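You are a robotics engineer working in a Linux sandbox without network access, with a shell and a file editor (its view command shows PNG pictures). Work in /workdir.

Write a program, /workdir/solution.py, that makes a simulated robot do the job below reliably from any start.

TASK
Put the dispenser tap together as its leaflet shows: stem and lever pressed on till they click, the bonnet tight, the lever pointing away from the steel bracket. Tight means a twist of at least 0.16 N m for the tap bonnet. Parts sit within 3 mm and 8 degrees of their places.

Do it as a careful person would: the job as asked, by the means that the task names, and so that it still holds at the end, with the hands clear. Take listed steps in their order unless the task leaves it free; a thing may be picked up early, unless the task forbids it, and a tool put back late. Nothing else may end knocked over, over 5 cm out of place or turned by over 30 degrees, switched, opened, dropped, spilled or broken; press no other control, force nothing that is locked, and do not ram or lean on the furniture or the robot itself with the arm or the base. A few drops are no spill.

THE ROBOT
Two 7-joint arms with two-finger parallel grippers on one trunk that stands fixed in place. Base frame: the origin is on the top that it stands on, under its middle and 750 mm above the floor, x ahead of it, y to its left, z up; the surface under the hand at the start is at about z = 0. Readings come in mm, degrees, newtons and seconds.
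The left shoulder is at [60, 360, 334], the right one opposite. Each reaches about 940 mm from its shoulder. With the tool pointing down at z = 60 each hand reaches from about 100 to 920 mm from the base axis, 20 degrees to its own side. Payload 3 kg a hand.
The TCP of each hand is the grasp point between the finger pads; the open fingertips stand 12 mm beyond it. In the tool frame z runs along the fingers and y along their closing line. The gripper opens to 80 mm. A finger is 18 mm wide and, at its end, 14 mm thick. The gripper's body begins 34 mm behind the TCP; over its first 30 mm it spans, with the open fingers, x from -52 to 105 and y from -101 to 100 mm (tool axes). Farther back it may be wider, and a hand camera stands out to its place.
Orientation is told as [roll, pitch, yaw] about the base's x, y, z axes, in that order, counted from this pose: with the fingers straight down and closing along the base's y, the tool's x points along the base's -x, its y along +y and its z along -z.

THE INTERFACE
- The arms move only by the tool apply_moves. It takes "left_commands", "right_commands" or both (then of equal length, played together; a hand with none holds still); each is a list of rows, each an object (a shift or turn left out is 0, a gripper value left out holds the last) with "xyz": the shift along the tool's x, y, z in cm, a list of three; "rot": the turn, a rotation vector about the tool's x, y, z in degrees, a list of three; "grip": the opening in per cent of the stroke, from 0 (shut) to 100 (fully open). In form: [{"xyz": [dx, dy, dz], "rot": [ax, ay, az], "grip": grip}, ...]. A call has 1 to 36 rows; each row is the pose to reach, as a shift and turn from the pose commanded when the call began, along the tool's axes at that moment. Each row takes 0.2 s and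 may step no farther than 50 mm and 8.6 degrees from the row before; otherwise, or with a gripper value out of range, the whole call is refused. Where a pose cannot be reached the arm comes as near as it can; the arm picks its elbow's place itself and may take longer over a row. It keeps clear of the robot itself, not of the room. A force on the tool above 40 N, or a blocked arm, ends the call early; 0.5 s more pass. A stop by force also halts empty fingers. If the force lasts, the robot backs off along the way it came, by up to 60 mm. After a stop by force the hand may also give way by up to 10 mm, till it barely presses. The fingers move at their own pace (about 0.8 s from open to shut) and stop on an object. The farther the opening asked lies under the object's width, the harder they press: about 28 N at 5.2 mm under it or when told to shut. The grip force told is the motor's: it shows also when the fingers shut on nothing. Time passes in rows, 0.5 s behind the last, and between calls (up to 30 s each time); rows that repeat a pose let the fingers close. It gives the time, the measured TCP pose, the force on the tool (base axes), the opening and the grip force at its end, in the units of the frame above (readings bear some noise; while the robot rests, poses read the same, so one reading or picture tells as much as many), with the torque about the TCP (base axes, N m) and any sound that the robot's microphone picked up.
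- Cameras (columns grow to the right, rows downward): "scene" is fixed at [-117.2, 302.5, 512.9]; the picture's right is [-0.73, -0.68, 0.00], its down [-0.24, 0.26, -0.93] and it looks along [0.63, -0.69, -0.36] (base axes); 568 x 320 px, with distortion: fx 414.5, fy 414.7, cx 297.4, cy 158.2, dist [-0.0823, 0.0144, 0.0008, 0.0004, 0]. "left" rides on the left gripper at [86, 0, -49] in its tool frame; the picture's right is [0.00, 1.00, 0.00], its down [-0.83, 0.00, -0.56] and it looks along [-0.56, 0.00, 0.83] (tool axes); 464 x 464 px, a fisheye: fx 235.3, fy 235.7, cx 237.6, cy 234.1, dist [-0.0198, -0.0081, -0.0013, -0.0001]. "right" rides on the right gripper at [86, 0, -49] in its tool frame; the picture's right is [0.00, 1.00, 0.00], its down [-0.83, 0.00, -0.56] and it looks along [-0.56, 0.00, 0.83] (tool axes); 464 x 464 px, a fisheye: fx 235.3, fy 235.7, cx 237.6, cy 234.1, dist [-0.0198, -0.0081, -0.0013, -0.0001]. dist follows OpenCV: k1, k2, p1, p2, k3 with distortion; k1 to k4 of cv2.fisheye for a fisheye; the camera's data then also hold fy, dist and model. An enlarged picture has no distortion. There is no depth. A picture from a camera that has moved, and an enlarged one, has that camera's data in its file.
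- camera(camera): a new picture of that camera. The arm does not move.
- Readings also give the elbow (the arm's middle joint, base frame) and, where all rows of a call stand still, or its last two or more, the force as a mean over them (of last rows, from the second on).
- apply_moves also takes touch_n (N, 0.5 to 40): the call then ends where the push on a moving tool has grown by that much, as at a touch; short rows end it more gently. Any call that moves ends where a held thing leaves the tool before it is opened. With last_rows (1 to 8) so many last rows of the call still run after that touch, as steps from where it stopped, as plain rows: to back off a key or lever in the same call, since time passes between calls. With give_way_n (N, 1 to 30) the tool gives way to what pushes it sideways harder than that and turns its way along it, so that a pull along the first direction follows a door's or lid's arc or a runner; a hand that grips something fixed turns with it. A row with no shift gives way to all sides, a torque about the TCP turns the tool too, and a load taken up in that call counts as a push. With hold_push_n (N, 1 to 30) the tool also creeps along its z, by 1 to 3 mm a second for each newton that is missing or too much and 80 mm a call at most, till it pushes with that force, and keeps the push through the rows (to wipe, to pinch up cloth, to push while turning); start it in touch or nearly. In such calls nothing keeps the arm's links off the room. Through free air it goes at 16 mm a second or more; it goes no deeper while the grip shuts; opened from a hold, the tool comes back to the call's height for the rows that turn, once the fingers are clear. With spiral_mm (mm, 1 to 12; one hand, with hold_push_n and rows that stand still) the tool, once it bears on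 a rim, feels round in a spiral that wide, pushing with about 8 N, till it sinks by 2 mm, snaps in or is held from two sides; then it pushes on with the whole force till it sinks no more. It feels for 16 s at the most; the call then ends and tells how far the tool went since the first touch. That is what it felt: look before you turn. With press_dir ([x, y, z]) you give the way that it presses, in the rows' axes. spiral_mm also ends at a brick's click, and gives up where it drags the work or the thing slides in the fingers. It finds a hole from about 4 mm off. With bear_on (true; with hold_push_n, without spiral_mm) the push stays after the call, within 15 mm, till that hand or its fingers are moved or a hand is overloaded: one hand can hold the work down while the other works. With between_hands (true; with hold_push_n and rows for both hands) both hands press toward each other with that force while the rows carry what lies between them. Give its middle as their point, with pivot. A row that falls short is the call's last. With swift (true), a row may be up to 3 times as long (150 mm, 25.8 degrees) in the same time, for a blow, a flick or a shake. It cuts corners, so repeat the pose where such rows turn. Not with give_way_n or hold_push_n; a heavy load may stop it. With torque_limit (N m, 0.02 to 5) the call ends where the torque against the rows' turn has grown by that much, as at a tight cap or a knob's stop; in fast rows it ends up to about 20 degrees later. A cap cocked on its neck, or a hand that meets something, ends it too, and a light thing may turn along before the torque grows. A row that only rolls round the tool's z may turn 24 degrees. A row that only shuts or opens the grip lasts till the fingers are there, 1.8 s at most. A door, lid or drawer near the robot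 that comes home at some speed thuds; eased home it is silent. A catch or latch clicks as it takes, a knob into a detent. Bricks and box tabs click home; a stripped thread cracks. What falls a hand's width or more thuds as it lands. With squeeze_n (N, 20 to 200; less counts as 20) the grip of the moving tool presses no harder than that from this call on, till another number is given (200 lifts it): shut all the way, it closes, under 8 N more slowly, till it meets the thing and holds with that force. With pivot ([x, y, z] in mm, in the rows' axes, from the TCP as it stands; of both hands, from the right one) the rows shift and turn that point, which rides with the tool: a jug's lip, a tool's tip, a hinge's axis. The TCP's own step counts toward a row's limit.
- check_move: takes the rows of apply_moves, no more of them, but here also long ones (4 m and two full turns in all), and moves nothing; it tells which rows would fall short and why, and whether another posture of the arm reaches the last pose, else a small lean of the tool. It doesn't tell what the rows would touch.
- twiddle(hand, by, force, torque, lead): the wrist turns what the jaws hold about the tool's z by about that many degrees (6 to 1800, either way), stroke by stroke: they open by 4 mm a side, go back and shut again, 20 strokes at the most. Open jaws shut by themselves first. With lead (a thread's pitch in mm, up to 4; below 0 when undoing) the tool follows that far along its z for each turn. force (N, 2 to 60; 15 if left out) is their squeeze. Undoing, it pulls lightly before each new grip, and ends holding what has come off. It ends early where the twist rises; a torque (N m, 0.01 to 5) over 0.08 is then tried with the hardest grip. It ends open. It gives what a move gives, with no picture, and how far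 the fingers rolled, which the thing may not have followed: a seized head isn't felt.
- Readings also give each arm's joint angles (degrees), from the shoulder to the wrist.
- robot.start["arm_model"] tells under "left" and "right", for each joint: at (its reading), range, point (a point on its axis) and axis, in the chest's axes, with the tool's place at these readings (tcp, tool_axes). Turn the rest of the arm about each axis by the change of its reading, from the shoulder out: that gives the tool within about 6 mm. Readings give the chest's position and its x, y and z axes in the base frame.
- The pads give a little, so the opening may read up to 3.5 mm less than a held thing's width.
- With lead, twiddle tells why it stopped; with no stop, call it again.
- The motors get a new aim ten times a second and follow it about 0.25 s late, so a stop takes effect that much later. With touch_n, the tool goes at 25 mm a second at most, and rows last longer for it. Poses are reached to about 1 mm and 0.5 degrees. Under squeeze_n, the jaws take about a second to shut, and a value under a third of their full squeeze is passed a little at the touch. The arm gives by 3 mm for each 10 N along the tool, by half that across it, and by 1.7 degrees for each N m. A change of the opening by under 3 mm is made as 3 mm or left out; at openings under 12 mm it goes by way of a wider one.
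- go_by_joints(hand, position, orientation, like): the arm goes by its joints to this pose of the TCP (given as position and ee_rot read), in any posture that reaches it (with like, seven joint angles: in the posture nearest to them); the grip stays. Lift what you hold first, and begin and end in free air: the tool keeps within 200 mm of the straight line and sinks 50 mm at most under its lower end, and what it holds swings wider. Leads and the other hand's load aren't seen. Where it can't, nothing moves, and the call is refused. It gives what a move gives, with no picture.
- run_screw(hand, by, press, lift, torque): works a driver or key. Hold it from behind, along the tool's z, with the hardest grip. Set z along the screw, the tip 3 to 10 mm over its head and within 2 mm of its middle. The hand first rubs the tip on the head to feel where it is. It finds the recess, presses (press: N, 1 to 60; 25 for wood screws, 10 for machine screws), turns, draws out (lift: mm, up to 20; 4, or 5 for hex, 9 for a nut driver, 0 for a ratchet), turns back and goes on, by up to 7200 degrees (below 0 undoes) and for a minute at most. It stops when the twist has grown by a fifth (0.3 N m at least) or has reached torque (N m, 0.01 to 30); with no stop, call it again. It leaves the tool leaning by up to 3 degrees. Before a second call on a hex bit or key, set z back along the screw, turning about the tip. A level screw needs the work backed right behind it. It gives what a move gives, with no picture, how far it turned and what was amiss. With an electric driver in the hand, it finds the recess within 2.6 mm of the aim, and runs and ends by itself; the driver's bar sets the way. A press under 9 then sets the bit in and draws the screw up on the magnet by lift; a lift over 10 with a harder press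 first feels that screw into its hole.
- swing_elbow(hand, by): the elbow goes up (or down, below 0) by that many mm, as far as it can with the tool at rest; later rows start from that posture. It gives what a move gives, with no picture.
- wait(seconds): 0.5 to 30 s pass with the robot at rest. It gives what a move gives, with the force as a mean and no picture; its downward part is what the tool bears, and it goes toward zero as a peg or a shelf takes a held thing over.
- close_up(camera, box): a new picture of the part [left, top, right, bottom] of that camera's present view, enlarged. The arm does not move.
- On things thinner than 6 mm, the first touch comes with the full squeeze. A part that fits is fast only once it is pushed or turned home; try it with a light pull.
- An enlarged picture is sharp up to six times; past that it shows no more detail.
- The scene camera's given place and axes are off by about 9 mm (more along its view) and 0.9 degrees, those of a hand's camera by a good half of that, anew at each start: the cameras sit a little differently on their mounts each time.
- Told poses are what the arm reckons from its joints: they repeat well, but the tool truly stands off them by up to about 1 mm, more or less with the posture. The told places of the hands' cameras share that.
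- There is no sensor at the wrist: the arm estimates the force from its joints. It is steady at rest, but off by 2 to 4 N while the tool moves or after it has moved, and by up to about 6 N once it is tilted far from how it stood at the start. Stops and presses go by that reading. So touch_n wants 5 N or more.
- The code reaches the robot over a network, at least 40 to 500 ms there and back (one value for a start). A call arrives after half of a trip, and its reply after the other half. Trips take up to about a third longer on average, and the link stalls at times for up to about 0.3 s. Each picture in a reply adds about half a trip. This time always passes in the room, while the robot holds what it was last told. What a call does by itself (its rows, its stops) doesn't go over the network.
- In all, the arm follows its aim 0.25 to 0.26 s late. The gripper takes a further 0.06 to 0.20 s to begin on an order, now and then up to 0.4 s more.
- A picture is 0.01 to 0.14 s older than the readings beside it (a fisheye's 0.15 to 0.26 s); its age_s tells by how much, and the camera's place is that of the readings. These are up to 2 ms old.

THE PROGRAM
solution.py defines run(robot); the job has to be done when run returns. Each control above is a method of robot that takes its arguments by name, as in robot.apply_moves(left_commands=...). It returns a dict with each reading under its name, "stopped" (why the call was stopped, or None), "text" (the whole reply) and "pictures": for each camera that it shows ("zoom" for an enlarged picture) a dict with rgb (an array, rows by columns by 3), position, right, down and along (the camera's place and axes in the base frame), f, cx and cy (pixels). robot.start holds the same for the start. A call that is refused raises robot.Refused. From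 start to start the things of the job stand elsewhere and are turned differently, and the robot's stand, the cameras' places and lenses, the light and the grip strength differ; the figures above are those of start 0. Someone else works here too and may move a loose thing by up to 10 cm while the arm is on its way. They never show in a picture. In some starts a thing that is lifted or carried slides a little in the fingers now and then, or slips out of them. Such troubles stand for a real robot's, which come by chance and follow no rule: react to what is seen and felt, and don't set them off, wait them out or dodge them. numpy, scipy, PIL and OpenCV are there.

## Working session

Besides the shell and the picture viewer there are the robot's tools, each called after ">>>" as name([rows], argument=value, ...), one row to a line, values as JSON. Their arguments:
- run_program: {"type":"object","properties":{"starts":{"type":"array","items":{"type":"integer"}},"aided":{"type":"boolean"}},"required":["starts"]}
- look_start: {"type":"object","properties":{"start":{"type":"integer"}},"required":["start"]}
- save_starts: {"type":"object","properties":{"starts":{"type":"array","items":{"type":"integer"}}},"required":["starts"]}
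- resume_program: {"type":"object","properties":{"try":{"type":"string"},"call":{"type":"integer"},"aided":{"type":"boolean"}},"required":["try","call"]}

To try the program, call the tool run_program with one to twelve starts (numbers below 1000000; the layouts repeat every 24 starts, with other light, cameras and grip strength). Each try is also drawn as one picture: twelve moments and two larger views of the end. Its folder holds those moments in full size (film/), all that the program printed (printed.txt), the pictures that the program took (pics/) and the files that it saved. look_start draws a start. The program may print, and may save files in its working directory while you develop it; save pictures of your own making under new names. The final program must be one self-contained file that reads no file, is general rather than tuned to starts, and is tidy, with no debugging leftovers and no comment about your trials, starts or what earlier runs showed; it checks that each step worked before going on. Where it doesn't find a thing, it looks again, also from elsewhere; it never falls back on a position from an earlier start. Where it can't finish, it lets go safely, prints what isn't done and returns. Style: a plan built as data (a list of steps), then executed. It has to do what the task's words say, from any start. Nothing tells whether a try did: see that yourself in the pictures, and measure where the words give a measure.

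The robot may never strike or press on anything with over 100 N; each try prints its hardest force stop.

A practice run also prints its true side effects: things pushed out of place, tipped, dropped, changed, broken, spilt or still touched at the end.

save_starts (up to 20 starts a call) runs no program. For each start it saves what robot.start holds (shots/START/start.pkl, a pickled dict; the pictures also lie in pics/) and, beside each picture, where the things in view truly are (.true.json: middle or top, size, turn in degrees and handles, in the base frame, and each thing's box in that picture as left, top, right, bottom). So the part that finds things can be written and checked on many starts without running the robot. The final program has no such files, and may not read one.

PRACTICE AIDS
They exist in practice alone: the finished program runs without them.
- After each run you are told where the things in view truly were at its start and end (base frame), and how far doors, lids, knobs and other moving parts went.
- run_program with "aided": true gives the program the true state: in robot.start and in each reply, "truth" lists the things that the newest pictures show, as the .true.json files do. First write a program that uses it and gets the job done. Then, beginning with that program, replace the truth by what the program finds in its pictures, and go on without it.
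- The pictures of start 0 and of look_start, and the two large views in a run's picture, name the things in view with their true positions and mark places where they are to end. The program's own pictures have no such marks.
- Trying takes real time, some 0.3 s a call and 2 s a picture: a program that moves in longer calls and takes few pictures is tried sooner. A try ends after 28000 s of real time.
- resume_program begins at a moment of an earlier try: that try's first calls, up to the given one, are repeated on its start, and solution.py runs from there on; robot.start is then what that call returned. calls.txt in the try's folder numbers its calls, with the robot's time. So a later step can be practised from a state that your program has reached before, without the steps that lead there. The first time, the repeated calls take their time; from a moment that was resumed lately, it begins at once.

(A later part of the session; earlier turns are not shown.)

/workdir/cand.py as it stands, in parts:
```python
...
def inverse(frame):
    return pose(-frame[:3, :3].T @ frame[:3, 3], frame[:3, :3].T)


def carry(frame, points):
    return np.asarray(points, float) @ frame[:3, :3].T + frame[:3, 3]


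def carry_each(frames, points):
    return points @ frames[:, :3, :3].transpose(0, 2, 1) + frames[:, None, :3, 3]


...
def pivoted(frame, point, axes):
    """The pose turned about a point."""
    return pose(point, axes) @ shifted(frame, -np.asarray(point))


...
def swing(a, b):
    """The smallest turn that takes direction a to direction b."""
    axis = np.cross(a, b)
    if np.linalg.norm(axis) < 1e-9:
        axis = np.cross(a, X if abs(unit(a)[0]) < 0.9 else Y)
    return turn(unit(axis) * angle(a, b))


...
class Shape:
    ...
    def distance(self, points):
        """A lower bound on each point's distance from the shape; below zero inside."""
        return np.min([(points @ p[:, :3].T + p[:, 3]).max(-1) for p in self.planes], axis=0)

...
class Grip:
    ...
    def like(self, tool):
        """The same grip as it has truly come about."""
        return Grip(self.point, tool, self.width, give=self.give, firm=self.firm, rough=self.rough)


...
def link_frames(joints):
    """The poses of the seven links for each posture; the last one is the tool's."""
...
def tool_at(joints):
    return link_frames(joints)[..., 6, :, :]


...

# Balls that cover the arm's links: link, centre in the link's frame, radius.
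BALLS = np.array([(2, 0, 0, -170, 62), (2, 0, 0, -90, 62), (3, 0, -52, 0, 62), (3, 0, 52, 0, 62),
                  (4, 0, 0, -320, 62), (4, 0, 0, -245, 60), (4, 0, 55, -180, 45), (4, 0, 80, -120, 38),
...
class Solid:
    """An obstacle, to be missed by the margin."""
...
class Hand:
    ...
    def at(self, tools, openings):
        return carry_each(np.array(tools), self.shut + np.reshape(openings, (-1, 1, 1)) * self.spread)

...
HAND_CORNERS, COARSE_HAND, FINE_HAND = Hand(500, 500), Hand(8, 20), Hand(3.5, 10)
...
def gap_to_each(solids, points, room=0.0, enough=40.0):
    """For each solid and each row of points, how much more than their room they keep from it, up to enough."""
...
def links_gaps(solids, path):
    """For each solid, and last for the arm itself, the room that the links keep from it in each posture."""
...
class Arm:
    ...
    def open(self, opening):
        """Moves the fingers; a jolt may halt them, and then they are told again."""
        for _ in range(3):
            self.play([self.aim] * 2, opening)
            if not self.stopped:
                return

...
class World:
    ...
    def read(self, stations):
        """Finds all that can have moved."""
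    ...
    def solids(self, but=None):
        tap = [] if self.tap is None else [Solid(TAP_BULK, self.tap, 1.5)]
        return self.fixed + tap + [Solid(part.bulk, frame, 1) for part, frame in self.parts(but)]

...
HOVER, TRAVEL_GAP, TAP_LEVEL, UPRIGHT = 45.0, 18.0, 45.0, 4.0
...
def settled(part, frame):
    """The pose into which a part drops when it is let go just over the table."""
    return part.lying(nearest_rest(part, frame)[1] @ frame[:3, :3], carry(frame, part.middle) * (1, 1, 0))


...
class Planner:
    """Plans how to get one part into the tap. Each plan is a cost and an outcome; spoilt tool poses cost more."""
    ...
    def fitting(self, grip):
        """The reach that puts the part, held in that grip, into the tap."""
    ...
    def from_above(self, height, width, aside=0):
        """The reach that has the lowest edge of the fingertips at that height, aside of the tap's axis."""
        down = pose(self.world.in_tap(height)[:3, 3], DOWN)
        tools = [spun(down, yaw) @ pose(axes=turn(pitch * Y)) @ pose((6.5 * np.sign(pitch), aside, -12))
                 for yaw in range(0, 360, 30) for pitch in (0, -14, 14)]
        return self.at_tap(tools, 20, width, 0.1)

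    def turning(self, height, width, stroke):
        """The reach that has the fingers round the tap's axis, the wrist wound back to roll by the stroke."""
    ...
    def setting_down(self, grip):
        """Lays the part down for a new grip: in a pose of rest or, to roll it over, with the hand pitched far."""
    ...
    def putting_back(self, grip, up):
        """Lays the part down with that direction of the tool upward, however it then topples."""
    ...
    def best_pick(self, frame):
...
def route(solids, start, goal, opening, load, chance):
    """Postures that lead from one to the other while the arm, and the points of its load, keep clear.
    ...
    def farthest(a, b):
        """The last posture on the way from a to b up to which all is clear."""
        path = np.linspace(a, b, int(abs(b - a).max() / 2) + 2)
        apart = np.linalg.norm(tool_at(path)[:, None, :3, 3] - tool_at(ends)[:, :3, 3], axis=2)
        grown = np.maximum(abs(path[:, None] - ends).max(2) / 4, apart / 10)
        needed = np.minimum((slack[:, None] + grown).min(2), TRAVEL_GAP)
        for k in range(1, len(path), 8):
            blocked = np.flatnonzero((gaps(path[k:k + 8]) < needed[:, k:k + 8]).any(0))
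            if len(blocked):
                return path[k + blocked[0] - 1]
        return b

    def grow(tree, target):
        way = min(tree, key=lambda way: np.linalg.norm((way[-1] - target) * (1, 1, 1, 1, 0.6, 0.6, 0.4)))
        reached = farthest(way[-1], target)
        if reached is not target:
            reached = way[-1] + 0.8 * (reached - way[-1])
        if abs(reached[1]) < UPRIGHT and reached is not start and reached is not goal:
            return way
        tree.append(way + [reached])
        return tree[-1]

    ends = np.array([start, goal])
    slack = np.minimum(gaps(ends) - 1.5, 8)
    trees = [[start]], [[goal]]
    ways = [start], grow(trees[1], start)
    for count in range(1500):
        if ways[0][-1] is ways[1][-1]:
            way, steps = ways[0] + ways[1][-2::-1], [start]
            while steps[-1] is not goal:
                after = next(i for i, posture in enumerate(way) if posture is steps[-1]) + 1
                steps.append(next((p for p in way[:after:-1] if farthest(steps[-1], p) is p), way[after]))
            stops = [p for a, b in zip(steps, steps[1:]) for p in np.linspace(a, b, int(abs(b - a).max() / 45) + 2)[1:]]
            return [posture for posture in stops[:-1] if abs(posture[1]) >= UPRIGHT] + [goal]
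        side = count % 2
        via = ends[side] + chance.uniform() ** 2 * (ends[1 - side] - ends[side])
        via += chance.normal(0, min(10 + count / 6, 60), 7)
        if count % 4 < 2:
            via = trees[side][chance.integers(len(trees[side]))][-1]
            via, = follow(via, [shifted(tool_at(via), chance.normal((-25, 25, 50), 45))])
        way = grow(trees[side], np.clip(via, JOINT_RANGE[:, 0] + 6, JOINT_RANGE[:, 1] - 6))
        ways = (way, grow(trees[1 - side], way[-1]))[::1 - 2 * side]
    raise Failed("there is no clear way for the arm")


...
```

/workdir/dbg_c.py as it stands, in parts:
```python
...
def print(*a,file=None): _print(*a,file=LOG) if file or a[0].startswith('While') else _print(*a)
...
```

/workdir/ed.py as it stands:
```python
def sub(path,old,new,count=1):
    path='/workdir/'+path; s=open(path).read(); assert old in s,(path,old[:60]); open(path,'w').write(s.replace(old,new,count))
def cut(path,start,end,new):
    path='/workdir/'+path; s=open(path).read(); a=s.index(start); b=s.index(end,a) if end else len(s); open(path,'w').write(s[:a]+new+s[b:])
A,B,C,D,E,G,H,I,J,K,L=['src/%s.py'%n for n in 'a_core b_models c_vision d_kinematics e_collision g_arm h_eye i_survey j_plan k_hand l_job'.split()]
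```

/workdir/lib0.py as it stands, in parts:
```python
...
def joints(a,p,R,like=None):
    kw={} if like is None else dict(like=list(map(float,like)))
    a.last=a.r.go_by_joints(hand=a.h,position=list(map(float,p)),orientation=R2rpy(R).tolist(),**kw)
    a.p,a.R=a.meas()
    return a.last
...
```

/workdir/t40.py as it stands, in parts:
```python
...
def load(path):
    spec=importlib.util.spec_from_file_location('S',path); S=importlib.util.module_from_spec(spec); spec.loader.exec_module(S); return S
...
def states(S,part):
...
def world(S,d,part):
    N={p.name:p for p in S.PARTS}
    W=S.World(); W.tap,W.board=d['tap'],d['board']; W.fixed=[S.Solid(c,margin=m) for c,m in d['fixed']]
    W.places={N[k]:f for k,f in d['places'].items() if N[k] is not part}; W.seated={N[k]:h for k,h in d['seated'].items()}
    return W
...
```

```bash
cd /workdir && grep -H -B1 "passed its limit" runs/0[45]*/log.txt | cut -c1-230
```

```text
runs/044_start134/log.txt-#147 t382 ap 2  [ 339.1 -212.8   84.1]  F [ 0.1 -0.3 -0.1] 0.2 op 35.4 28   
runs/044_start134/log.txt:#148 t383 ap 2  [ 338.7 -213.3   82.2] [119,23,-79,159,34,38,-39] F [ 0.8 -0.7  1.5] 0.03 op 35.4 28  STOP stopped in row 2 : the force on the tool passed its limit at 40 N (the 
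--
runs/050_start153/log.txt-#96 t131 ap 4 tou=7 [ 438.1 -583.7   18.3]  F [ 2.9 -0.3  0.4] 0.07 op 5.5 45   
runs/050_start153/log.txt:#97 t132 ap 3 tou=7 [ 437.1 -583.6   14.2] [10,31,-34,140,84,27,50] F [1.9 0.3 1.5] 0.0 op 5.5 45  STOP stopped in row 3 : the force on the tool passed its limit at 40 N (the 
```

>>> resume_program(try="054_start199", call=272)

```text
start 199: the program ran to its end; ended at 364 s after 0 calls; force stops 1, the hardest at 40 N; side effects: tap bonnet is still touched; picture: runs/059_start199/film.png
truly, at the start (base frame, mm): seal cup middle [420.0, -335.0, 10.0], turned 109.0 degrees; tap spring middle [440.0, -430.0, 6.0], turned -51.0 degrees; valve stem middle [337.0, -489.0, 6.0], turned 18.0 degrees; tap bonnet middle [414.0, -283.0, 10.0], turned 1.0 degrees; blue tap lever middle [245.0, -448.0, 6.0], turned -140.0 degrees; dispenser tap leaflet middle [608.0, -225.0, 133.0], turned -100.0 degrees; tap parts board middle [348.0, -395.0, 13.0], turned -90.0 degrees; mill spindle middle [403.0, 5.0, 68.0], turned -90.0 degrees; spring collar middle [403.0, 59.0, 18.0], turned -90.0 degrees; domed nut middle [346.0, 2.0, 23.0], turned -90.0 degrees; mill spring middle [403.0, 113.0, 20.0], turned -90.0 degrees; thumb nut middle [346.0, 56.0, 21.0], turned -90.0 degrees; grind ring middle [406.0, 167.0, 21.0], turned -90.0 degrees; mill parts board middle [348.0, 85.0, 11.0], turned -90.0 degrees; thumb nut middle [346.0, 109.0, 21.0], turned -90.0 degrees; crank knob middle [290.0, 30.0, 29.0], turned -90.0 degrees
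truly, at the end (base frame, mm): seal cup middle [338.0, -214.0, 56.0], turned 118.0 degrees; tap spring middle [338.0, -214.0, 74.0], turned -22.0 degrees; valve stem middle [338.0, -214.0, 77.0], turned -126.0 degrees; tap bonnet middle [338.0, -215.0, 78.0], turned -51.0 degrees; blue tap lever middle [245.0, -448.0, 6.0], turned -140.0 degrees; tap parts board middle [348.0, -395.0, 13.0], turned -90.0 degrees; domed nut middle [346.0, 2.0, 23.0], turned -90.0 degrees; mill spindle middle [403.0, 5.0, 68.0], turned -90.0 degrees; crank knob middle [290.0, 30.0, 29.0], turned -90.0 degrees; dispenser tap leaflet middle [608.0, -225.0, 133.0], turned -100.0 degrees; thumb nut middle [346.0, 56.0, 21.0], turned -90.0 degrees; spring collar middle [403.0, 59.0, 18.0], turned -90.0 degrees; mill parts board middle [348.0, 85.0, 11.0], turned -90.0 degrees; thumb nut middle [346.0, 109.0, 21.0], turned -90.0 degrees; mill spring middle [403.0, 113.0, 20.0], turned -90.0 degrees; mill crank middle [288.0, 131.0, 25.0], turned -90.0 degrees
['clock: 363.6', 'right_position: [338.3, -214.2, 83.0]', 'right_ee_rot: [0.2, -0.1, -40.0]', 'right_wrist_force: [3.3, 4.0, 0.6]', 'right_mean force: [2.48, 2.19, 1.11]', 'right_torque: [-0.15, 0.23, 0.14]', 'right_opening: 35.0', 'right_grip_force: 27.0', 'right_joint angles: [2.3, 19.5, 31.7, 140.7, 154.9, -24.4, -84.4]', 'right_elbow: [230.1, -310.0, 609.0]', "right joints allow a turn about the tool's z of: [210.0, -150.0]", 'head pan, tilt: [-38.7, 52.8]', 'stops so far: 1, the hardest at 40 N']
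```

```bash
cd /workdir && python3 - <<'EOF'
from ed import *
sub(E,'''# Balls that cover the arm's links: link, centre in the link's frame, radius.
BALLS = np.array([(2, 0, 0, -170, 62), (2, 0, 0, -90, 62), (3, 0, -52, 0, 62), (3, 0, 52, 0, 62),''','''# Balls that cover the arm's links: link, centre in the link's frame, radius. The elbow's are ample, as it may stray.
BALLS = np.array([(2, 0, 0, -170, 62), (2, 0, 0, -90, 62), (3, 0, -52, 0, 86), (3, 0, 52, 0, 86),''')
EOF
cat src/[a-z]_*.py > cand.py; cat t5.py; cat > t47.py <<'EOF'
# offline: whole nominal plans with routes, all layouts
from t40 import *
S=load(sys.argv[1])
def elbow_gap(W,q):
    a=np.radians(np.arange(0,360,15)); pts=np.vstack([np.c_[37*np.cos(a),np.full(24,s_*94),37*np.sin(a)] for s_ in (-1,1)])
    return W.fixed[1].shape.distance(S.carry_each(S.link_frames(np.array(q))[:,3],pts)).min()-18
st=states(S,S.CUP)
for lay in eval(sys.argv[2]):
    d=st[lay]; W=world(S,d,None); q=np.array([10.9,-19.1,17.5,139.8,-6,94.3,7.2]); ch=np.random.default_rng(0); out=[]; t=time.process_time(); least=[99]; n=[0]
    def go(reach,load=np.zeros((0,3))):
        global q
        try: way=S.route(W.solids()+[S.CLUTTER],q,reach.joints,reach.opening,load,ch)
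        except S.Failed: out.append('NOROUTE'); way=[reach.joints]
        least.append(elbow_gap(W,np.vstack([np.linspace(a,b,8) for a,b in zip([q]+way,way)]))); q=reach.joints; n[0]+=len(way)
    for part in S.PARTS:
        if part not in W.places: out.append('-'); continue
        frame=W.places[part]; s=part.name[:4]
        for k in range(5):
            W.places[part]=frame; W.taken_from[part].append(frame)
            c,plan=S.Planner(W,part,q,[]).best_pick(frame)
            if plan is None: s+=' NOPICK'; break
            same,grip,reach=plan; go(reach); del W.places[part]; s+=' %s%.0f'%('g'*grip.rough,c)
            grip=grip.like(S.inverse(same)@S.pivoted(reach.goal,S.carry(same,grip.point),S.swing(reach.goal[:3,1],(same@grip.tool)[:3,1])))
            ld=S.carry(S.inverse(grip.tool),part.skin)
            P=S.Planner(W,part,q,[]); cost,fit=P.fitting(grip)
            oc,other=S.NOTHING if cost<S.FAIR+S.REGRIP else P.setting_down(grip)
            if not(fit is None or oc<cost): go(fit,ld); break
            other=other or P.putting_back(grip,reach.goal[2,:3])[1]
            if other is None: s+=' NOLAY'; break
            go(other,ld); frame=S.settled(part,other.goal@S.inverse(grip.tool))
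        W.places.pop(part,None); W.seated[part]=part.landing; P=S.Planner(W,part,q,[])
        r=P.from_above(max(part.brink,part.landing+part.top)+4,50)[1]
        go(r) if r else out.append('NOLOOK')
        if part is S.BONNET:
            r=S.Planner(W,part,q,[]).turning(part.landing+3,46,120)[1]; go(r) if r else out.append('NOTURN')
        out.append(s)
    print('L%d'%lay,' | '.join(out),'elbow %.0f'%min(least),'legs',n[0],'%.0fs'%(time.process_time()-t),flush=True)
EOF
export OMP_NUM_THREADS=1 OPENBLAS_NUM_THREADS=1
(python3 t47.py cand.py "range(24)" > o47n.txt 2>&1 & python3 t47.py final_c.py "range(24)" > o47o.txt 2>&1; wait) & sleep 570; paste -d'\n' o47o.txt o47n.txt
```

```text
from dev import *
import time
for a in sys.argv[1:]:
    i=int(a.split(':')[0]); only=[int(k) for k in a.split(':')[1:]]
    w=loadworld(i); near=np.array([0,-20,0,140,0,40,0.]); o=[]
    for n,p in enumerate(PARTS):
        t=time.time(); s=''
        for k in range(4 if not only or n in only else 0):
            P=Planner(w,p,near,[]); c,r=P.best_pick(w.places[p])
            if r is None: s+='NONE'; break
            same,g,re=r; near=re.joints; s+='%.0f%s p%d l%d w%d/%d '%(c,'R'*g.rough,pitch_of(g),angle(re.goal[:3,2],-Z),g.width,re.opening)
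            a=P.fitting(g); b=P.setting_down(g) if a[0]>FAIR+REGRIP else NOTHING
            if min(a[0],b[0])==np.inf: b=P.putting_back(g,re.goal[2,:3])
            if min(a[0],b[0])==np.inf: s+='STUCK'; break
            nxt=a[1] if a[0]<=b[0] else b[1]
            try: route(P.solids+[CLUTTER],re.joints,nxt.joints,g.width,carry(inverse(g.tool),p.skin),np.random.default_rng(0))
            except Failed: s+='ROUTE '
            near=nxt.joints
            if a[0]<=b[0]: break
            w.places[p]=settled(p,b[1].goal@inverse(g.tool)); s+='> '
        if s: o.append('%s %s%ds'%(p.name[:3],s,time.time()-t))
        w.places.pop(p); w.seated[p]=p.seat
    print(i,' | '.join(o),flush=True)
L0 seal 8 | stem 28 12 | spri 6 | bonn 5 | leve 11 elbow 28 legs 47 24s
L0 seal 8 | stem 28 12 | spri 6 | bonn 5 | leve 11 elbow 56 legs 55 26s
L1 seal 8 | stem 35 8 | spri 6 | bonn 6 | leve 9 elbow 55 legs 59 22s
L1 seal 8 | stem 36 8 | spri 6 | bonn 6 | leve 11 elbow 69 legs 63 25s
L2 seal 10 | stem 29 4 | spri 7 | bonn 12 | leve 16 elbow 42 legs 50 35s
L2 seal 10 | stem 30 4 | spri 7 | bonn 12 | leve 16 elbow 70 legs 48 37s
L3 seal 9 | stem 11 | spri 5 | bonn 6 | leve 22 elbow 49 legs 51 14s
L3 seal 9 | stem 11 | spri 5 | bonn 6 | leve 22 elbow 50 legs 56 15s
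L4 seal 6 | stem 36 7 | spri 6 | bonn 10 | leve 44 11 elbow 27 legs 69 77s
L4 seal 6 | stem g36 11 | spri 6 | bonn 10 | leve 43 13 elbow 43 legs 74 102s
L5 seal 8 | stem 7 | spri 6 | bonn 8 | leve 20 elbow 18 legs 54 16s
L5 seal 8 | stem 7 | spri 6 | bonn 9 | leve 20 elbow 44 legs 52 19s
L6 seal 6 | stem 8 | spri 7 | bonn 6 | leve 9 elbow 34 legs 47 18s
L6 seal 6 | stem 8 | spri 7 | bonn 6 | leve 9 elbow 63 legs 46 16s
L7 seal 6 | stem g50 12 | spri 5 | bonn 6 | leve 16 elbow 19 legs 74 37s
L7 seal 6 | stem g48 12 | spri 5 | bonn 6 | leve 16 elbow 46 legs 70 41s
L8 seal 9 | stem 12 | spri 8 | bonn 7 | leve 11 elbow 40 legs 53 15s
L8 seal 9 | stem 12 | spri 8 | bonn 7 | leve 11 elbow 91 legs 55 15s
L9 seal 6 | stem 21 5 | spri 6 | bonn 8 | leve 11 elbow 98 legs 57 14s
L9 seal 6 | stem 21 5 | spri 6 | bonn 8 | leve 11 elbow 98 legs 57 14s
L10 seal 11 | stem 8 | spri 6 | bonn 9 | leve 13 elbow 26 legs 52 16s
L10 seal 11 | stem 9 | spri 6 | bonn 8 | leve 13 elbow 57 legs 52 16s
L11 seal 9 | stem g39 8 | spri 9 | bonn 8 | leve 10 elbow 32 legs 66 37s
L11 seal 9 | stem g39 6 | spri 9 | bonn 9 | leve 10 elbow 35 legs 64 39s
L12 seal 8 | stem 27 7 | spri 6 | bonn 6 | leve 25 elbow 28 legs 58 36s
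L12 seal 8 | stem 28 15 | spri 6 | bonn 7 | leve 23 elbow 45 legs 62 37s
L13 seal 8 | NOROUTE | stem g38 15 | spri 15 | bonn g40 6 | leve 12 elbow 30 legs 61 134s
L13 seal 8 | stem g38 15 | spri 15 | bonn g40 6 | leve 15 elbow 39 legs 65 136s
L14 seal 11 | stem 12 | spri 6 | bonn 9 | leve g40 6 elbow 30 legs 55 53s
```

```bash
cd /workdir && sleep 480; paste -d'\n' o47o.txt o47n.txt | tail -20
```

```text
L14 seal 11 | stem 12 | spri 6 | bonn 9 | leve g40 6 elbow 30 legs 55 53s
L14 seal 11 | stem 14 | spri 6 | bonn 8 | leve g43 6 elbow 44 legs 54 40s
L15 seal 5 | stem 5 | spri 6 | bonn 7 | leve 16 elbow 30 legs 50 16s
L15 seal 5 | stem 6 | spri 6 | bonn 9 | leve 20 elbow 62 legs 51 14s
L16 seal 7 | stem 9 | spri 6 | bonn 10 | leve 7 elbow 25 legs 45 17s
L16 seal 7 | stem 7 | spri 6 | bonn 10 | leve 7 elbow 43 legs 47 18s
L17 seal 7 | stem 7 | spri 6 | bonn 6 | leve 12 elbow 20 legs 42 7s
L17 seal 7 | stem 7 | spri 6 | bonn 6 | leve 12 elbow 49 legs 37 9s
L18 seal 6 | stem g40 11 | spri 6 | bonn 6 | leve 10 elbow 21 legs 66 68s
L18 seal 6 | NOROUTE | stem g39 13 | spri 5 | bonn 6 | leve 10 elbow 47 legs 67 67s
L19 seal 9 | stem 32 7 | spri 7 | bonn 5 | leve 23 elbow 20 legs 67 49s
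L19 seal 9 | stem 32 7 | spri 7 | bonn 5 | leve 23 elbow 55 legs 68 50s
L20 seal 6 | stem g40 10 | spri 6 | bonn 6 | leve 18 elbow 18 legs 68 40s
L20 seal 6 | stem g40 13 | spri 5 | bonn 8 | leve 18 elbow 46 legs 71 47s
L21 seal 8 | stem 30 11 | spri 9 | bonn 7 | leve 20 elbow 16 legs 57 44s
L21 seal 8 | stem 29 11 | spri 9 | bonn 9 | leve 20 elbow 36 legs 64 59s
L22 seal 13 | stem g36 14 | spri g36 18 | bonn 9 | leve 19 elbow 48 legs 64 52s
L22 seal 13 | stem g36 8 | spri g36 18 | bonn 9 | leve 19 elbow 48 legs 70 57s
L23 seal g40 6 | stem 10 | spri 6 | bonn 9 | leve 15 elbow 29 legs 65 50s
L23 seal g40 6 | stem 9 | spri 6 | bonn 11 | leve 15 elbow 42 legs 67 57s
```

```bash
cd /workdir && cat > t48.py <<'EOF'
from t40 import *
S=load(sys.argv[1]); st=states(S,S.STEM); part=S.STEM
for lay in eval(sys.argv[2]):
    W=world(S,states(S,S.CUP)[lay],None); W.places.pop(S.CUP); W.seated[S.CUP]=46
    q=S.Planner(W,S.CUP,np.array([10.9,-19.1,17.5,139.8,-6,94.3,7.2]),[]).from_above(75,50)[1].joints
    frame=W.places[part]
    for tries in range(2):
        W.places[part]=frame; W.taken_from[part].append(frame)
        c,(same,grip,reach)=S.Planner(W,part,q,[]).best_pick(frame)
        print('L',lay,S.carry(frame,part.middle),'goal',reach.goal[:3,3],'z',reach.goal[:3,2].round(2).tolist(),'up',reach.up.round(2).tolist(),'q',reach.joints.round(),'open',reach.opening)
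        print('  hover gaps',S.gap_to_each(W.solids()+[S.CLUTTER],S.COARSE_HAND.at([S.tool_at(reach.joints)],[reach.opening]),S.COARSE_HAND.room,30)[:,0],S.links_gaps(W.solids(),reach.joints[None])[:,0])
        for seed in range(4):
            t=time.process_time()
            try: n=len(S.route(W.solids()+[S.CLUTTER],q,reach.joints,reach.opening,np.zeros((0,3)),np.random.default_rng(seed)))
            except S.Failed: n='FAIL'
            print('   ',n,'%.0fs'%(time.process_time()-t),end='',flush=True)
        print()
EOF
export OMP_NUM_THREADS=1 OPENBLAS_NUM_THREADS=1
python3 t48.py cand.py "[18]" > o1.txt & python3 t48.py cand.py "[13]" > o2.txt; wait; cat o1.txt o2.txt; grep -c "no clear way" runs/0[45]*/log.txt runs/05[34]*/printed.txt | grep -v ":0"
```

```text
L 18 [ 502.4 -493.4    6.1] goal [ 501.3 -489.2   14.7] z [0.0, -0.01, -1.0] up [-0.0, -0.0, 1.0] q [  8.  20. -20. 144.  20.  18.  55.] open 50.8743695106334
  hover gaps [30.   3.8  6.5 30.  30.  30.  30.  30.  30.  30.  30.  30.  30.  30.  30.  19.6] [40.  10.5 34.  40.  40.  40.  40.  40.  40.  40.  40.  40.  40.  40.  40.  40. ]
    FAIL 18s    FAIL 18s    6 2s    FAIL 17s
L 18 [ 502.4 -493.4    6.1] goal [ 502.  -491.3   14.9] z [0.0, -0.02, -1.0] up [-0.0, -0.0, 1.0] q [  6.  20. -19. 144.  17.  18.  60.] open 49.85437925243326
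  hover gaps [30.   2.8  9.9 30.  30.  30.  30.  30.  30.  30.  30.  30.  30.  30.  30.  19.7] [40.  10.1 33.4 40.  40.  40.  40.  40.  40.  40.  40.  40.  40.  40.  40.  40. ]
    FAIL 18s    7 12s    7 4s    FAIL 19s
L 13 [ 412.7 -242.1    6.1] goal [ 416.2 -247.3   17.3] z [-0.14, 0.23, -0.96] up [0.0, 0.0, 1.0] q [ -12.   12.   27.  155.   27.   21. -133.] open 25.35472772722878
  hover gaps [30.  30.  20.1 30.  30.  30.  30.  30.  30.   5.2 30.  30.  30.  30.  30.  20.9] [40. 40. 40. 40. 40. 40. 40. 40. 40. 40. 40. 40. 40. 40. 40. 40.]
    3 0s    4 0s    4 0s    3 0s
L 13 [ 412.7 -242.1    6.1] goal [ 415.6 -247.1   17.6] z [-0.14, 0.22, -0.97] up [0.14, -0.22, 0.97] q [ -12.   12.   25.  155.   26.   21. -134.] open 25.324098566325596
  hover gaps [30.  30.  14.3 30.  30.  30.  30.  30.  30.  13.9 30.  30.  30.  30.  30.  19.8] [40.  39.8 40.  40.  40.  40.  40.  40.  40.  40.  40.  40.  40.  40.  40.  40. ]
    3 0s    4 0s    4 0s    4 0s
runs/041_start134/log.txt:1
```

```bash
cd /workdir && sed 's/    raise Failed("there is no clear way for the arm")/    raise Failed(trees)/' cand.py > cand2.py && cat > t49.py <<'EOF'
from t40 import *
S=load(sys.argv[1]); part=S.STEM
W=world(S,states(S,S.CUP)[18],None); W.places.pop(S.CUP); W.seated[S.CUP]=46
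q=S.Planner(W,S.CUP,np.array([10.9,-19.1,17.5,139.8,-6,94.3,7.2]),[]).from_above(75,50)[1].joints
frame=W.places[part]; W.taken_from[part].append(frame)
c,(same,grip,reach)=S.Planner(W,part,q,[]).best_pick(frame)
sol=W.solids()+[S.CLUTTER]
pickle.dump((q,reach.joints,reach.opening,[(s.shape.clouds,s.margin) for s in sol]),open('route18.pkl','wb'))
print(q,reach.joints,S.tool_at(reach.joints).round(2).tolist())
try: S.route(sol,q,reach.joints,reach.opening,np.zeros((0,3)),np.random.default_rng(0))
except S.Failed as e:
    for tree in e.args[0]:
        P=np.array([S.tool_at(w[-1])[:3,3] for w in tree]); d=np.linalg.norm(P-P[0],axis=1)
        print(len(tree),np.percentile(d,[10,50,75,90,99,100])); print((P[np.argsort(-d)[:8]]-P[0]).round().tolist())
        print([tree[i][-1].round().tolist() for i in np.argsort(-d)[:3]])
EOF
OMP_NUM_THREADS=1 python3 t49.py cand2.py
```

```text
[-47.8 -23.9  84.7 160.7  37.3  43.4 -28.8] [  7.7  19.9 -20.3 143.7  19.6  18.3  55.3] [[-0.08, 1.0, 0.0, 501.26], [1.0, 0.08, -0.01, -489.24], [-0.01, 0.0, -1.0, 59.66], [0.0, 0.0, 0.0, 1.0]]
1335 [  99.2  215.2  221.3  383.8 1128.  1221.4]
[[-523.0, 63.0, 1102.0], [-497.0, 54.0, 1110.0], [-335.0, 28.0, 1128.0], [-327.0, 35.0, 1118.0], [-52.0, -196.0, 1126.0], [-52.0, -196.0, 1126.0], [-46.0, -214.0, 1122.0], [-46.0, -214.0, 1122.0]]
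[[-26.0, -35.0, 20.0, 37.0, 6.0, -12.0, 105.0], [-25.0, -34.0, 20.0, 39.0, 4.0, -12.0, 110.0], [-40.0, -26.0, 42.0, 24.0, 97.0, -5.0, 47.0]]
1501 [ 8.4 17.2 43.1 49.6 51.6 51.6]
[[-32.0, 15.0, 37.0], [-32.0, 15.0, 37.0], [-32.0, 15.0, 37.0], [-32.0, 15.0, 37.0], [-32.0, 15.0, 37.0], [-32.0, 15.0, 37.0], [-32.0, 15.0, 37.0], [-32.0, 15.0, 37.0]]
[[9.0, 9.0, -22.0, 152.0, 22.0, 19.0, 57.0], [9.0, 9.0, -22.0, 152.0, 22.0, 19.0, 57.0], [9.0, 9.0, -22.0, 152.0, 22.0, 19.0, 57.0]]
```

```bash
cd /workdir && python3 - <<'EOF'
s=open('cand.py').read()
a=s.replace('''        if abs(reached[1]) < UPRIGHT and reached is not start and reached is not goal:
            return way
''','''        if reached is not target and abs(reached - way[-1]).max() < 0.5:
            return way
        if abs(reached[1]) < UPRIGHT and reached is not start and reached is not goal:
            return way
''')
assert a!=s
open('candA.py','w').write(a)
b=a.replace('chance.normal((-25, 25, 50), 45))','chance.normal((-25, 15, 50), (45, 25, 45)))')
open('candB.py','w').write(b)
c=a.replace('apart / 10)','apart / 10) / (1 + count / 400)').replace("    trees = [[start]], [[goal]]","    trees, count = ([[start]], [[goal]]), 0")
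open('candC.py','w').write(c)
EOF
cat > t50.py <<'EOF'
from t40 import *
q,g,op,sol=pickle.load(open('route18.pkl','rb'))
for f in sys.argv[1:]:
    S=load(f); solids=[S.Solid(c,margin=m) for c,m in sol]; print(f,end=' ')
    for seed in range(10):
        t=time.process_time()
        try: n=len(S.route(solids,q,g,op,np.zeros((0,3)),np.random.default_rng(seed)))
        except S.Failed: n='FAIL'
        print(n,'%.0fs'%(time.process_time()-t),end=' | ',flush=True)
    print()
EOF
export OMP_NUM_THREADS=1; python3 t50.py candA.py candC.py > o1.txt & python3 t50.py candB.py > o2.txt; wait; cat o1.txt o2.txt
```

```text
candA.py FAIL 11s | 7 1s | 5 5s | FAIL 10s | 4 2s | 5 4s | 5 2s | 6 6s | FAIL 9s | 3 3s | 
candC.py 5 3s | 3 2s | 8 1s | 5 3s | 7 2s | 6 3s | 5 1s | 6 2s | 7 2s | 4 3s | 
candB.py 8 2s | 8 5s | 4 6s | 5 2s | 7 4s | 6 5s | 4 7s | 6 8s | 5 4s | 8 3s | 
```

```bash
cd /workdir && python3 - <<'EOF'
from ed import *
sub(J,'''        if reached is not target:
            reached = way[-1] + 0.8 * (reached - way[-1])
''','''        if reached is not target:
            reached = way[-1] + 0.8 * (reached - way[-1])
            if abs(reached - way[-1]).max() < 0.5:
                return way
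''')
sub(J,'chance.normal((-25, 25, 50), 45))','chance.normal((-25, 15, 50), (45, 25, 45)))')
EOF
cat src/[a-z]_*.py > cand.py
export OMP_NUM_THREADS=1 OPENBLAS_NUM_THREADS=1
(python3 t47.py cand.py "[4,7,11,13,14,0,1,2,3,5,6,8]" > o47a.txt 2>&1 & python3 t47.py cand.py "[18,19,20,21,22,23,9,10,12,15,16,17]" > o47b.txt 2>&1; wait); cat o47a.txt o47b.txt
```

```text
L4 seal 6 | stem g36 11 | spri 6 | bonn 10 | leve 43 13 elbow 40 legs 66 97s
L7 seal 6 | stem g48 12 | spri 5 | bonn 6 | leve 16 elbow 38 legs 64 44s
L11 seal 9 | stem g39 6 | spri 9 | bonn 9 | leve 10 elbow 38 legs 61 31s
L13 seal 8 | NOROUTE | stem g38 15 | spri 15 | bonn g40 6 | leve 15 elbow 41 legs 58 130s
L14 seal 11 | stem 14 | spri 6 | bonn 8 | leve g43 6 elbow 44 legs 59 40s
L0 seal 8 | stem 28 12 | spri 6 | bonn 5 | leve 11 elbow 56 legs 57 26s
L1 seal 8 | stem 36 8 | spri 6 | bonn 6 | leve 11 elbow 69 legs 64 27s
L2 seal 10 | stem 30 4 | spri 7 | bonn 12 | leve 16 elbow 75 legs 50 36s
L3 seal 9 | stem 11 | spri 5 | bonn 6 | leve 22 elbow 50 legs 57 14s
L5 seal 8 | stem 7 | spri 6 | bonn 9 | leve 20 elbow 44 legs 58 15s
L6 seal 6 | stem 8 | spri 7 | bonn 6 | leve 9 elbow 44 legs 50 19s
L8 seal 9 | stem 12 | spri 8 | bonn 7 | leve 11 elbow 57 legs 64 14s
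L18 seal 6 | NOROUTE | stem g39 13 | spri 5 | bonn 6 | leve 10 elbow 72 legs 66 59s
L19 seal 9 | stem 32 7 | spri 7 | bonn 5 | leve 23 elbow 55 legs 65 45s
L20 seal 6 | stem g40 13 | spri 5 | bonn 8 | leve 18 elbow 46 legs 69 39s
L21 seal 8 | stem 29 11 | spri 9 | bonn 9 | leve 20 elbow 39 legs 71 57s
L22 seal 13 | stem g36 8 | spri g36 18 | bonn 9 | leve 19 elbow 48 legs 71 68s
L23 seal g40 6 | stem 9 | spri 6 | bonn 11 | leve 15 elbow 47 legs 69 55s
L9 seal 6 | stem 21 5 | spri 6 | bonn 8 | leve 11 elbow 98 legs 57 16s
L10 seal 11 | stem 9 | spri 6 | bonn 8 | leve 13 elbow 49 legs 54 15s
L12 seal 8 | stem 28 15 | spri 6 | bonn 7 | leve 23 elbow 54 legs 60 31s
L15 seal 5 | stem 6 | spri 6 | bonn 9 | leve 20 elbow 54 legs 49 15s
L16 seal 7 | stem 7 | spri 6 | bonn 10 | leve 7 elbow 34 legs 44 18s
L17 seal 7 | stem 7 | spri 6 | bonn 6 | leve 12 elbow 49 legs 40 8s
```

```bash
cd /workdir && mkdir -p rt && sed -e 's|        try: way=S.route(|        t1=time.process_time()\n        try: way=S.route(|' -e "s|        least.append(elbow_gap|        if time.process_time()-t1>2: pickle.dump((q,reach.joints,reach.opening,[(s.shape.clouds,s.margin) for s in W.solids()+[S.CLUTTER]],load),open('rt/L%d_%d.pkl'%(lay,n[0]),'wb')); out.append('(%d: %.0fs)'%(n[0],time.process_time()-t1))\n        least.append(elbow_gap|" t47.py > t51.py
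export OMP_NUM_THREADS=1 OPENBLAS_NUM_THREADS=1
(python3 t51.py cand.py "[13,4,7,11]" > o47a.txt 2>&1 & python3 t51.py cand.py "[18,19,20,21,22,23]" > o47b.txt 2>&1; wait); cat o47a.txt o47b.txt; cat > t52.py <<'EOF'
from t40 import *
S=load(sys.argv[1])
for f in sorted(glob.glob('rt/*.pkl')):
    q,g,op,sol,ld=pickle.load(open(f,'rb')); solids=[S.Solid(c,margin=m) for c,m in sol]
    print(f,'load',len(ld),q.round().tolist(),g.round().tolist())
    for j in (q,g):
        t=S.tool_at(j); pts=np.concatenate([S.COARSE_HAND.at([t],op),S.carry(t,ld)[None]],1)
        print('   ',t[:3,3],t[:3,2].round(2).tolist(),S.gap_to_each(solids,pts,np.r_[S.COARSE_HAND.room,np.zeros(len(ld))],18)[:,0].round().astype(int).tolist(),S.links_gaps(solids,j[None])[:,0].round().astype(int).tolist())
EOF
python3 t52.py cand.py
```

```text
L13 seal 8 | (19: 3s) | NOROUTE | (26: 12s) | stem g38 15 | spri 15 | bonn g40 6 | leve 15 elbow 41 legs 58 123s
L4 seal 6 | stem g36 11 | spri 6 | bonn 10 | leve 43 13 elbow 40 legs 66 96s
L7 seal 6 | stem g48 12 | spri 5 | bonn 6 | leve 16 elbow 38 legs 64 47s
L11 seal 9 | stem g39 6 | spri 9 | bonn 9 | leve 10 elbow 38 legs 61 33s
L18 seal 6 | NOROUTE | (7: 10s) | (8: 3s) | (24: 4s) | stem g39 13 | spri 5 | bonn 6 | leve 10 elbow 72 legs 66 59s
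L19 seal 9 | (24: 2s) | stem 32 7 | spri 7 | bonn 5 | leve 23 elbow 55 legs 65 48s
L20 seal 6 | stem g40 13 | spri 5 | bonn 8 | leve 18 elbow 46 legs 69 42s
L21 seal 8 | (29: 6s) | stem 29 11 | spri 9 | bonn 9 | leve 20 elbow 39 legs 71 59s
L22 seal 13 | (22: 6s) | stem g36 8 | spri g36 18 | bonn 9 | (63: 2s) | leve 19 elbow 48 legs 71 62s
L23 (0: 3s) | (6: 9s) | seal g40 6 | (28: 2s) | stem 9 | spri 6 | bonn 11 | leve 15 elbow 47 legs 69 51s
rt/L13_19.pkl load 0 [-12.0, 19.0, 39.0, 158.0, -130.0, -4.0, 56.0] [31.0, 5.0, 24.0, 166.0, -31.0, 22.0, -195.0]
    [ 221.5 -130.9   62.4] [-0.05, 0.26, -0.96] [18, 18, 18, 18, 18, 18, 18, 18, 18, 18, 18, 18, 18, 18, 18, 18] [40, 40, 40, 40, 40, 40, 40, 40, 40, 40, 40, 40, 40, 40, 40, 40, 40]
    [ 218.4 -115.7   57.3] [0.04, -0.23, -0.97] [18, 18, 18, 18, 18, 18, 18, 18, 18, 18, 18, 18, 18, 18, 18, 16] [40, 40, 40, 40, 40, 40, 40, 19, 40, 40, 40, 40, 40, 40, 40, 40, 39]
rt/L13_26.pkl load 604 [31.0, 5.0, 24.0, 166.0, -31.0, 22.0, -195.0] [5.0, 24.0, -14.0, 150.0, 67.0, 93.0, 5.0]
    [ 218.4 -115.7   57.3] [0.04, -0.23, -0.97] [18, 18, 18, 18, 18, 18, 18, 18, 18, 18, 18, 18, 18, 18, 15] [40, 40, 40, 40, 40, 40, 40, 19, 40, 40, 40, 40, 40, 40, 40, 39]
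    [ 341.3 -224.1  117.1] [-0.26, 0.96, -0.09] [18, 18, 18, 18, 18, 18, 18, 18, 18, 18, 18, 18, 18, 18, 18] [40, 21, 36, 40, 40, 40, 40, 40, 40, 40, 40, 40, 40, 40, 40, 40]
rt/L18_24.pkl load 604 [-80.0, -20.0, 134.0, 151.0, -147.0, -13.0, -156.0] [61.0, 60.0, -62.0, 155.0, 100.0, 142.0, -1.0]
    [ 211.5 -124.1   57.5] [0.15, -0.0, -0.99] [18, 18, 18, 18, 18, 18, 18, 18, 18, 18, 18, 18, 18, 18, 15] [40, 40, 40, 5, 40, 40, 40, 40, 40, 40, 40, 40, 40, 40, 40, 40]
    [ 338.6 -223.3  116.7] [0.0, 1.0, -0.0] [18, 18, 18, 18, 18, 18, 18, 18, 18, 18, 18, 18, 18, 18, 18] [40, 10, 40, 40, 40, 40, 40, 40, 39, 40, 40, 40, 40, 40, 38, 36]
rt/L18_7.pkl load 0 [132.0, 24.0, -95.0, 161.0, 37.0, 43.0, -29.0] [20.0, 22.0, -31.0, 143.0, 31.0, 20.0, 47.0]
    [ 335.7 -215.8  107.1] [-0.21, -0.12, -0.97] [18, 18, 18, 18, 18, 18, 18, 18, 18, 18, 18, 18, 18, 18, 18, 18] [40, 40, 40, 40, 40, 40, 40, 40, 40, 40, 40, 40, 40, 40, 40, 40, 40]
    [ 501.3 -489.2   59.7] [0.0, -0.01, -1.0] [18, 4, 6, 18, 18, 18, 18, 18, 18, 18, 18, 18, 18, 18, 18, 18] [40, 10, 34, 40, 40, 40, 40, 40, 40, 40, 40, 40, 40, 40, 40, 40, 40]
rt/L18_8.pkl load 604 [20.0, 22.0, -31.0, 143.0, 31.0, 20.0, 47.0] [84.0, 20.0, -40.0, 150.0, -136.0, -19.0, 102.0]
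    [ 501.3 -489.2   59.7] [0.0, -0.01, -1.0] [18, 4, 6, 18, 18, 18, 18, 18, 18, 18, 18, 18, 18, 18, 17] [40, 10, 34, 40, 40, 40, 40, 40, 40, 40, 40, 40, 40, 40, 40, 40]
    [ 220.2 -128.4   59.7] [0.0, 0.01, -1.0] [18, 18, 18, 18, 18, 18, 18, 18, 18, 18, 18, 18, 18, 18, 17] [40, 40, 40, 28, 40, 40, 40, 40, 40, 40, 40, 40, 40, 40, 40, 40]
rt/L19_24.pkl load 604 [-47.0, 22.0, 52.0, 160.0, -57.0, 11.0, -31.0] [-33.0, 24.0, -3.0, 156.0, 54.0, 91.0, -1.0]
    [ 385.  -218.6   57.5] [-0.0, 0.15, -0.99] [18, 18, 16, 18, 18, 18, 18, 18, 18, 18, 18, 18, 18, 18, 15] [40, 40, 40, 40, 40, 40, 40, 40, 40, 40, 40, 40, 40, 40, 40, 21]
    [ 288.7 -324.3  116.6] [0.0, 1.0, -0.0] [18, 18, 18, 18, 18, 18, 18, 18, 18, 18, 18, 18, 18, 18, 18] [40, 9, 40, 40, 40, 40, 40, 40, 39, 40, 40, 40, 39, 40, 38, 26]
rt/L21_29.pkl load 604 [65.0, 7.0, -15.0, 162.0, -140.0, 7.0, -200.0] [5.0, 23.0, -10.0, 144.0, 55.0, 91.0, 9.0]
    [ 211.5 -129.3   57.2] [0.27, 0.16, -0.95] [18, 18, 18, 18, 18, 18, 18, 18, 18, 18, 18, 18, 18, 15] [40, 40, 40, 40, 40, 40, 40, 40, 40, 40, 40, 40, 40, 40, 40]
    [ 344.5 -223.   119.2] [-0.49, 0.85, -0.17] [18, 18, 18, 18, 18, 18, 18, 18, 13, 18, 18, 18, 18, 18] [40, 36, 27, 40, 40, 40, 40, 40, 40, 40, 40, 40, 40, 40, 40]
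rt/L22_22.pkl load 604 [58.0, 19.0, -29.0, 153.0, -150.0, -21.0, -20.0] [-9.0, 28.0, -20.0, 149.0, 63.0, 100.0, -1.0]
    [ 228.  -221.1   57.5] [-0.14, -0.05, -0.99] [18, 18, 18, 18, 18, 18, 18, 17, 18, 18, 18, 18, 18, 18, 15] [40, 40, 40, 40, 40, 40, 40, 34, 40, 40, 40, 40, 40, 40, 40, 40]
    [ 338.5 -323.3  116.9] [0.0, 1.0, -0.0] [18, 18, 18, 18, 18, 18, 18, 18, 18, 18, 18, 18, 18, 18, 18] [40, 8, 40, 40, 40, 40, 40, 40, 40, 40, 40, 40, 40, 40, 38, 40]
rt/L22_63.pkl load 939 [-5.0, 12.0, 14.0, 154.0, 154.0, -11.0, -1.0] [118.0, 30.0, -105.0, 160.0, 39.0, 62.0, -14.0]
    [ 322.5 -363.9   63.8] [0.09, -0.02, -1.0] [18, 18, 18, 18, 18, 18, 18, 18, 18, 4, 9, 15, 18, 12, 15] [40, 40, 40, 40, 40, 40, 40, 40, 40, 40, 40, 40, 40, 40, 40, 40]
    [ 337.  -313.8  134.9] [-0.4, 0.07, -0.92] [18, 18, 18, 18, 18, 18, 18, 18, 18, 18, 18, 18, 18, 18, 18] [40, 40, 40, 20, 40, 40, 40, 40, 40, 40, 40, 40, 40, 40, 40, 40]
rt/L23_0.pkl load 0 [11.0, -19.0, 18.0, 140.0, -6.0, 94.0, 7.0] [67.0, 38.0, -66.0, 158.0, 46.0, 21.0, 70.0]
    [ 337.8 -242.9  313.4] [-0.43, -0.43, -0.79] [18, 18, 18, 18, 18, 18, 18, 18, 18, 18, 18, 18, 18, 18, 18] [40, 40, 40, 40, 40, 40, 40, 40, 40, 40, 40, 40, 40, 40, 40, 40]
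    [ 391.4 -504.8   68.4] [-0.13, -0.33, -0.93] [18, 4, 9, 18, 18, 18, 18, 18, 18, 18, 18, 18, 18, 18, 18] [40, 40, 40, 38, 40, 40, 40, 40, 40, 40, 40, 40, 40, 40, 40, 40]
rt/L23_28.pkl load 604 [36.0, 17.0, -31.0, 157.0, -148.0, -19.0, -23.0] [61.0, 61.0, -62.0, 155.0, 101.0, 142.0, -1.0]
    [ 249.6 -302.9   57.4] [-0.15, 0.01, -0.99] [18, 18, 18, 18, 18, 18, 18, 18, 18, 18, 18, 18, 18, 15] [40, 40, 40, 40, 40, 40, 40, 40, 40, 40, 40, 40, 40, 40, 40]
    [ 338.9 -224.2  116.7] [0.0, 1.0, 0.0] [18, 18, 18, 18, 18, 18, 18, 18, 18, 18, 18, 18, 18, 18] [40, 9, 31, 40, 40, 40, 40, 39, 40, 40, 40, 39, 40, 38, 35]
rt/L23_6.pkl load 582 [67.0, 38.0, -66.0, 158.0, 46.0, 21.0, 70.0] [63.0, 3.0, -16.0, 164.0, -139.0, 9.0, -203.0]
    [ 391.4 -504.8   68.4] [-0.13, -0.33, -0.93] [18, 4, 9, 18, 18, 18, 18, 18, 18, 18, 18, 18, 18, 17] [40, 40, 40, 38, 40, 40, 40, 40, 40, 40, 40, 40, 40, 40, 40]
    [ 223.2 -136.9   68.4] [0.31, 0.17, -0.93] [18, 18, 18, 18, 18, 18, 18, 18, 18, 18, 18, 18, 18, 17] [40, 40, 40, 40, 40, 40, 40, 40, 40, 40, 40, 40, 40, 40, 40]
```

```bash
cd /workdir && python3 - <<'EOF'
s=open('cand.py').read()
c=s.replace('apart / 10)','apart / 10) / (1 + count / 500)').replace("    trees = [[start]], [[goal]]","    trees, count = ([[start]], [[goal]]), 0")
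open('candC.py','w').write(c)
EOF
cat > t53.py <<'EOF'
from t40 import *
for m in sys.argv[1:]:
  S=load(m); T=0; F=0; L=0
  for f in sorted(glob.glob('rt/*.pkl')):
    q,g,op,sol,ld=pickle.load(open(f,'rb')); solids=[S.Solid(c,margin=m) for c,m in sol]; print(f[3:-4],end=' ')
    for seed in range(6):
        t=time.process_time()
        try: n=len(S.route(solids,q,g,op,ld,np.random.default_rng(seed))); L+=n
        except S.Failed: n='FAIL'; F+=1
        T+=time.process_time()-t; print('%s/%.0fs'%(n,time.process_time()-t),end=' ',flush=True)
    print()
  print(m,'time %.0f fails %d legs %d'%(T,F,L))
EOF
export OMP_NUM_THREADS=1; python3 t53.py cand.py > o1.txt & python3 t53.py candC.py > o2.txt; wait; cat o1.txt o2.txt
```

```text
L13_19 9/3s 8/2s 8/2s 7/4s 8/4s 8/2s 
L13_26 9/4s 6/4s 7/4s 7/4s 8/4s 6/6s 
L18_24 10/1s 9/4s 10/1s 8/2s 9/3s 11/4s 
L18_7 FAIL/10s 4/2s 4/8s 8/4s 7/8s 9/7s 
L18_8 FAIL/13s FAIL/12s 7/12s 13/8s 7/9s 7/3s 
L19_24 4/2s 9/4s 6/1s 4/2s 5/2s 5/3s 
L21_29 6/1s 6/3s 8/2s 5/1s 8/1s 6/4s 
L22_22 9/3s 9/0s 9/2s 7/1s 9/3s 8/3s 
L22_63 6/2s 4/2s 6/1s 4/1s 7/3s 3/1s 
L23_0 6/3s 7/5s 6/5s 6/6s 6/3s 9/3s 
L23_28 10/4s 6/4s 8/3s 12/3s 9/4s 11/3s 
L23_6 14/13s 14/10s 16/11s 10/10s 16/11s 13/9s 
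cand.py time 310 fails 3 legs 546
L13_19 7/4s 7/1s 9/2s 7/2s 8/2s 8/2s 
L13_26 6/1s 8/3s 7/1s 7/3s 7/3s 7/4s 
L18_24 8/1s 12/2s 10/1s 9/2s 11/5s 10/4s 
L18_7 6/7s 6/1s 6/3s 8/2s 6/1s 9/5s 
L18_8 7/4s 7/4s 7/9s 6/2s 7/3s 6/6s 
L19_24 8/3s 5/3s 6/2s 5/2s 5/3s 7/4s 
L21_29 6/1s 8/2s 7/2s 6/1s 7/1s 6/6s 
L22_22 8/2s 6/2s 9/1s 7/1s 10/3s 7/3s 
L22_63 6/2s 4/2s 8/1s 4/1s 4/4s 3/1s 
L23_0 5/2s 6/3s 7/3s 5/5s 5/3s 8/3s 
L23_28 7/5s 9/4s 7/5s 12/6s 10/3s 9/3s 
L23_6 12/7s 10/8s 14/9s 8/6s 15/12s 9/7s 
candC.py time 240 fails 0 legs 539
```

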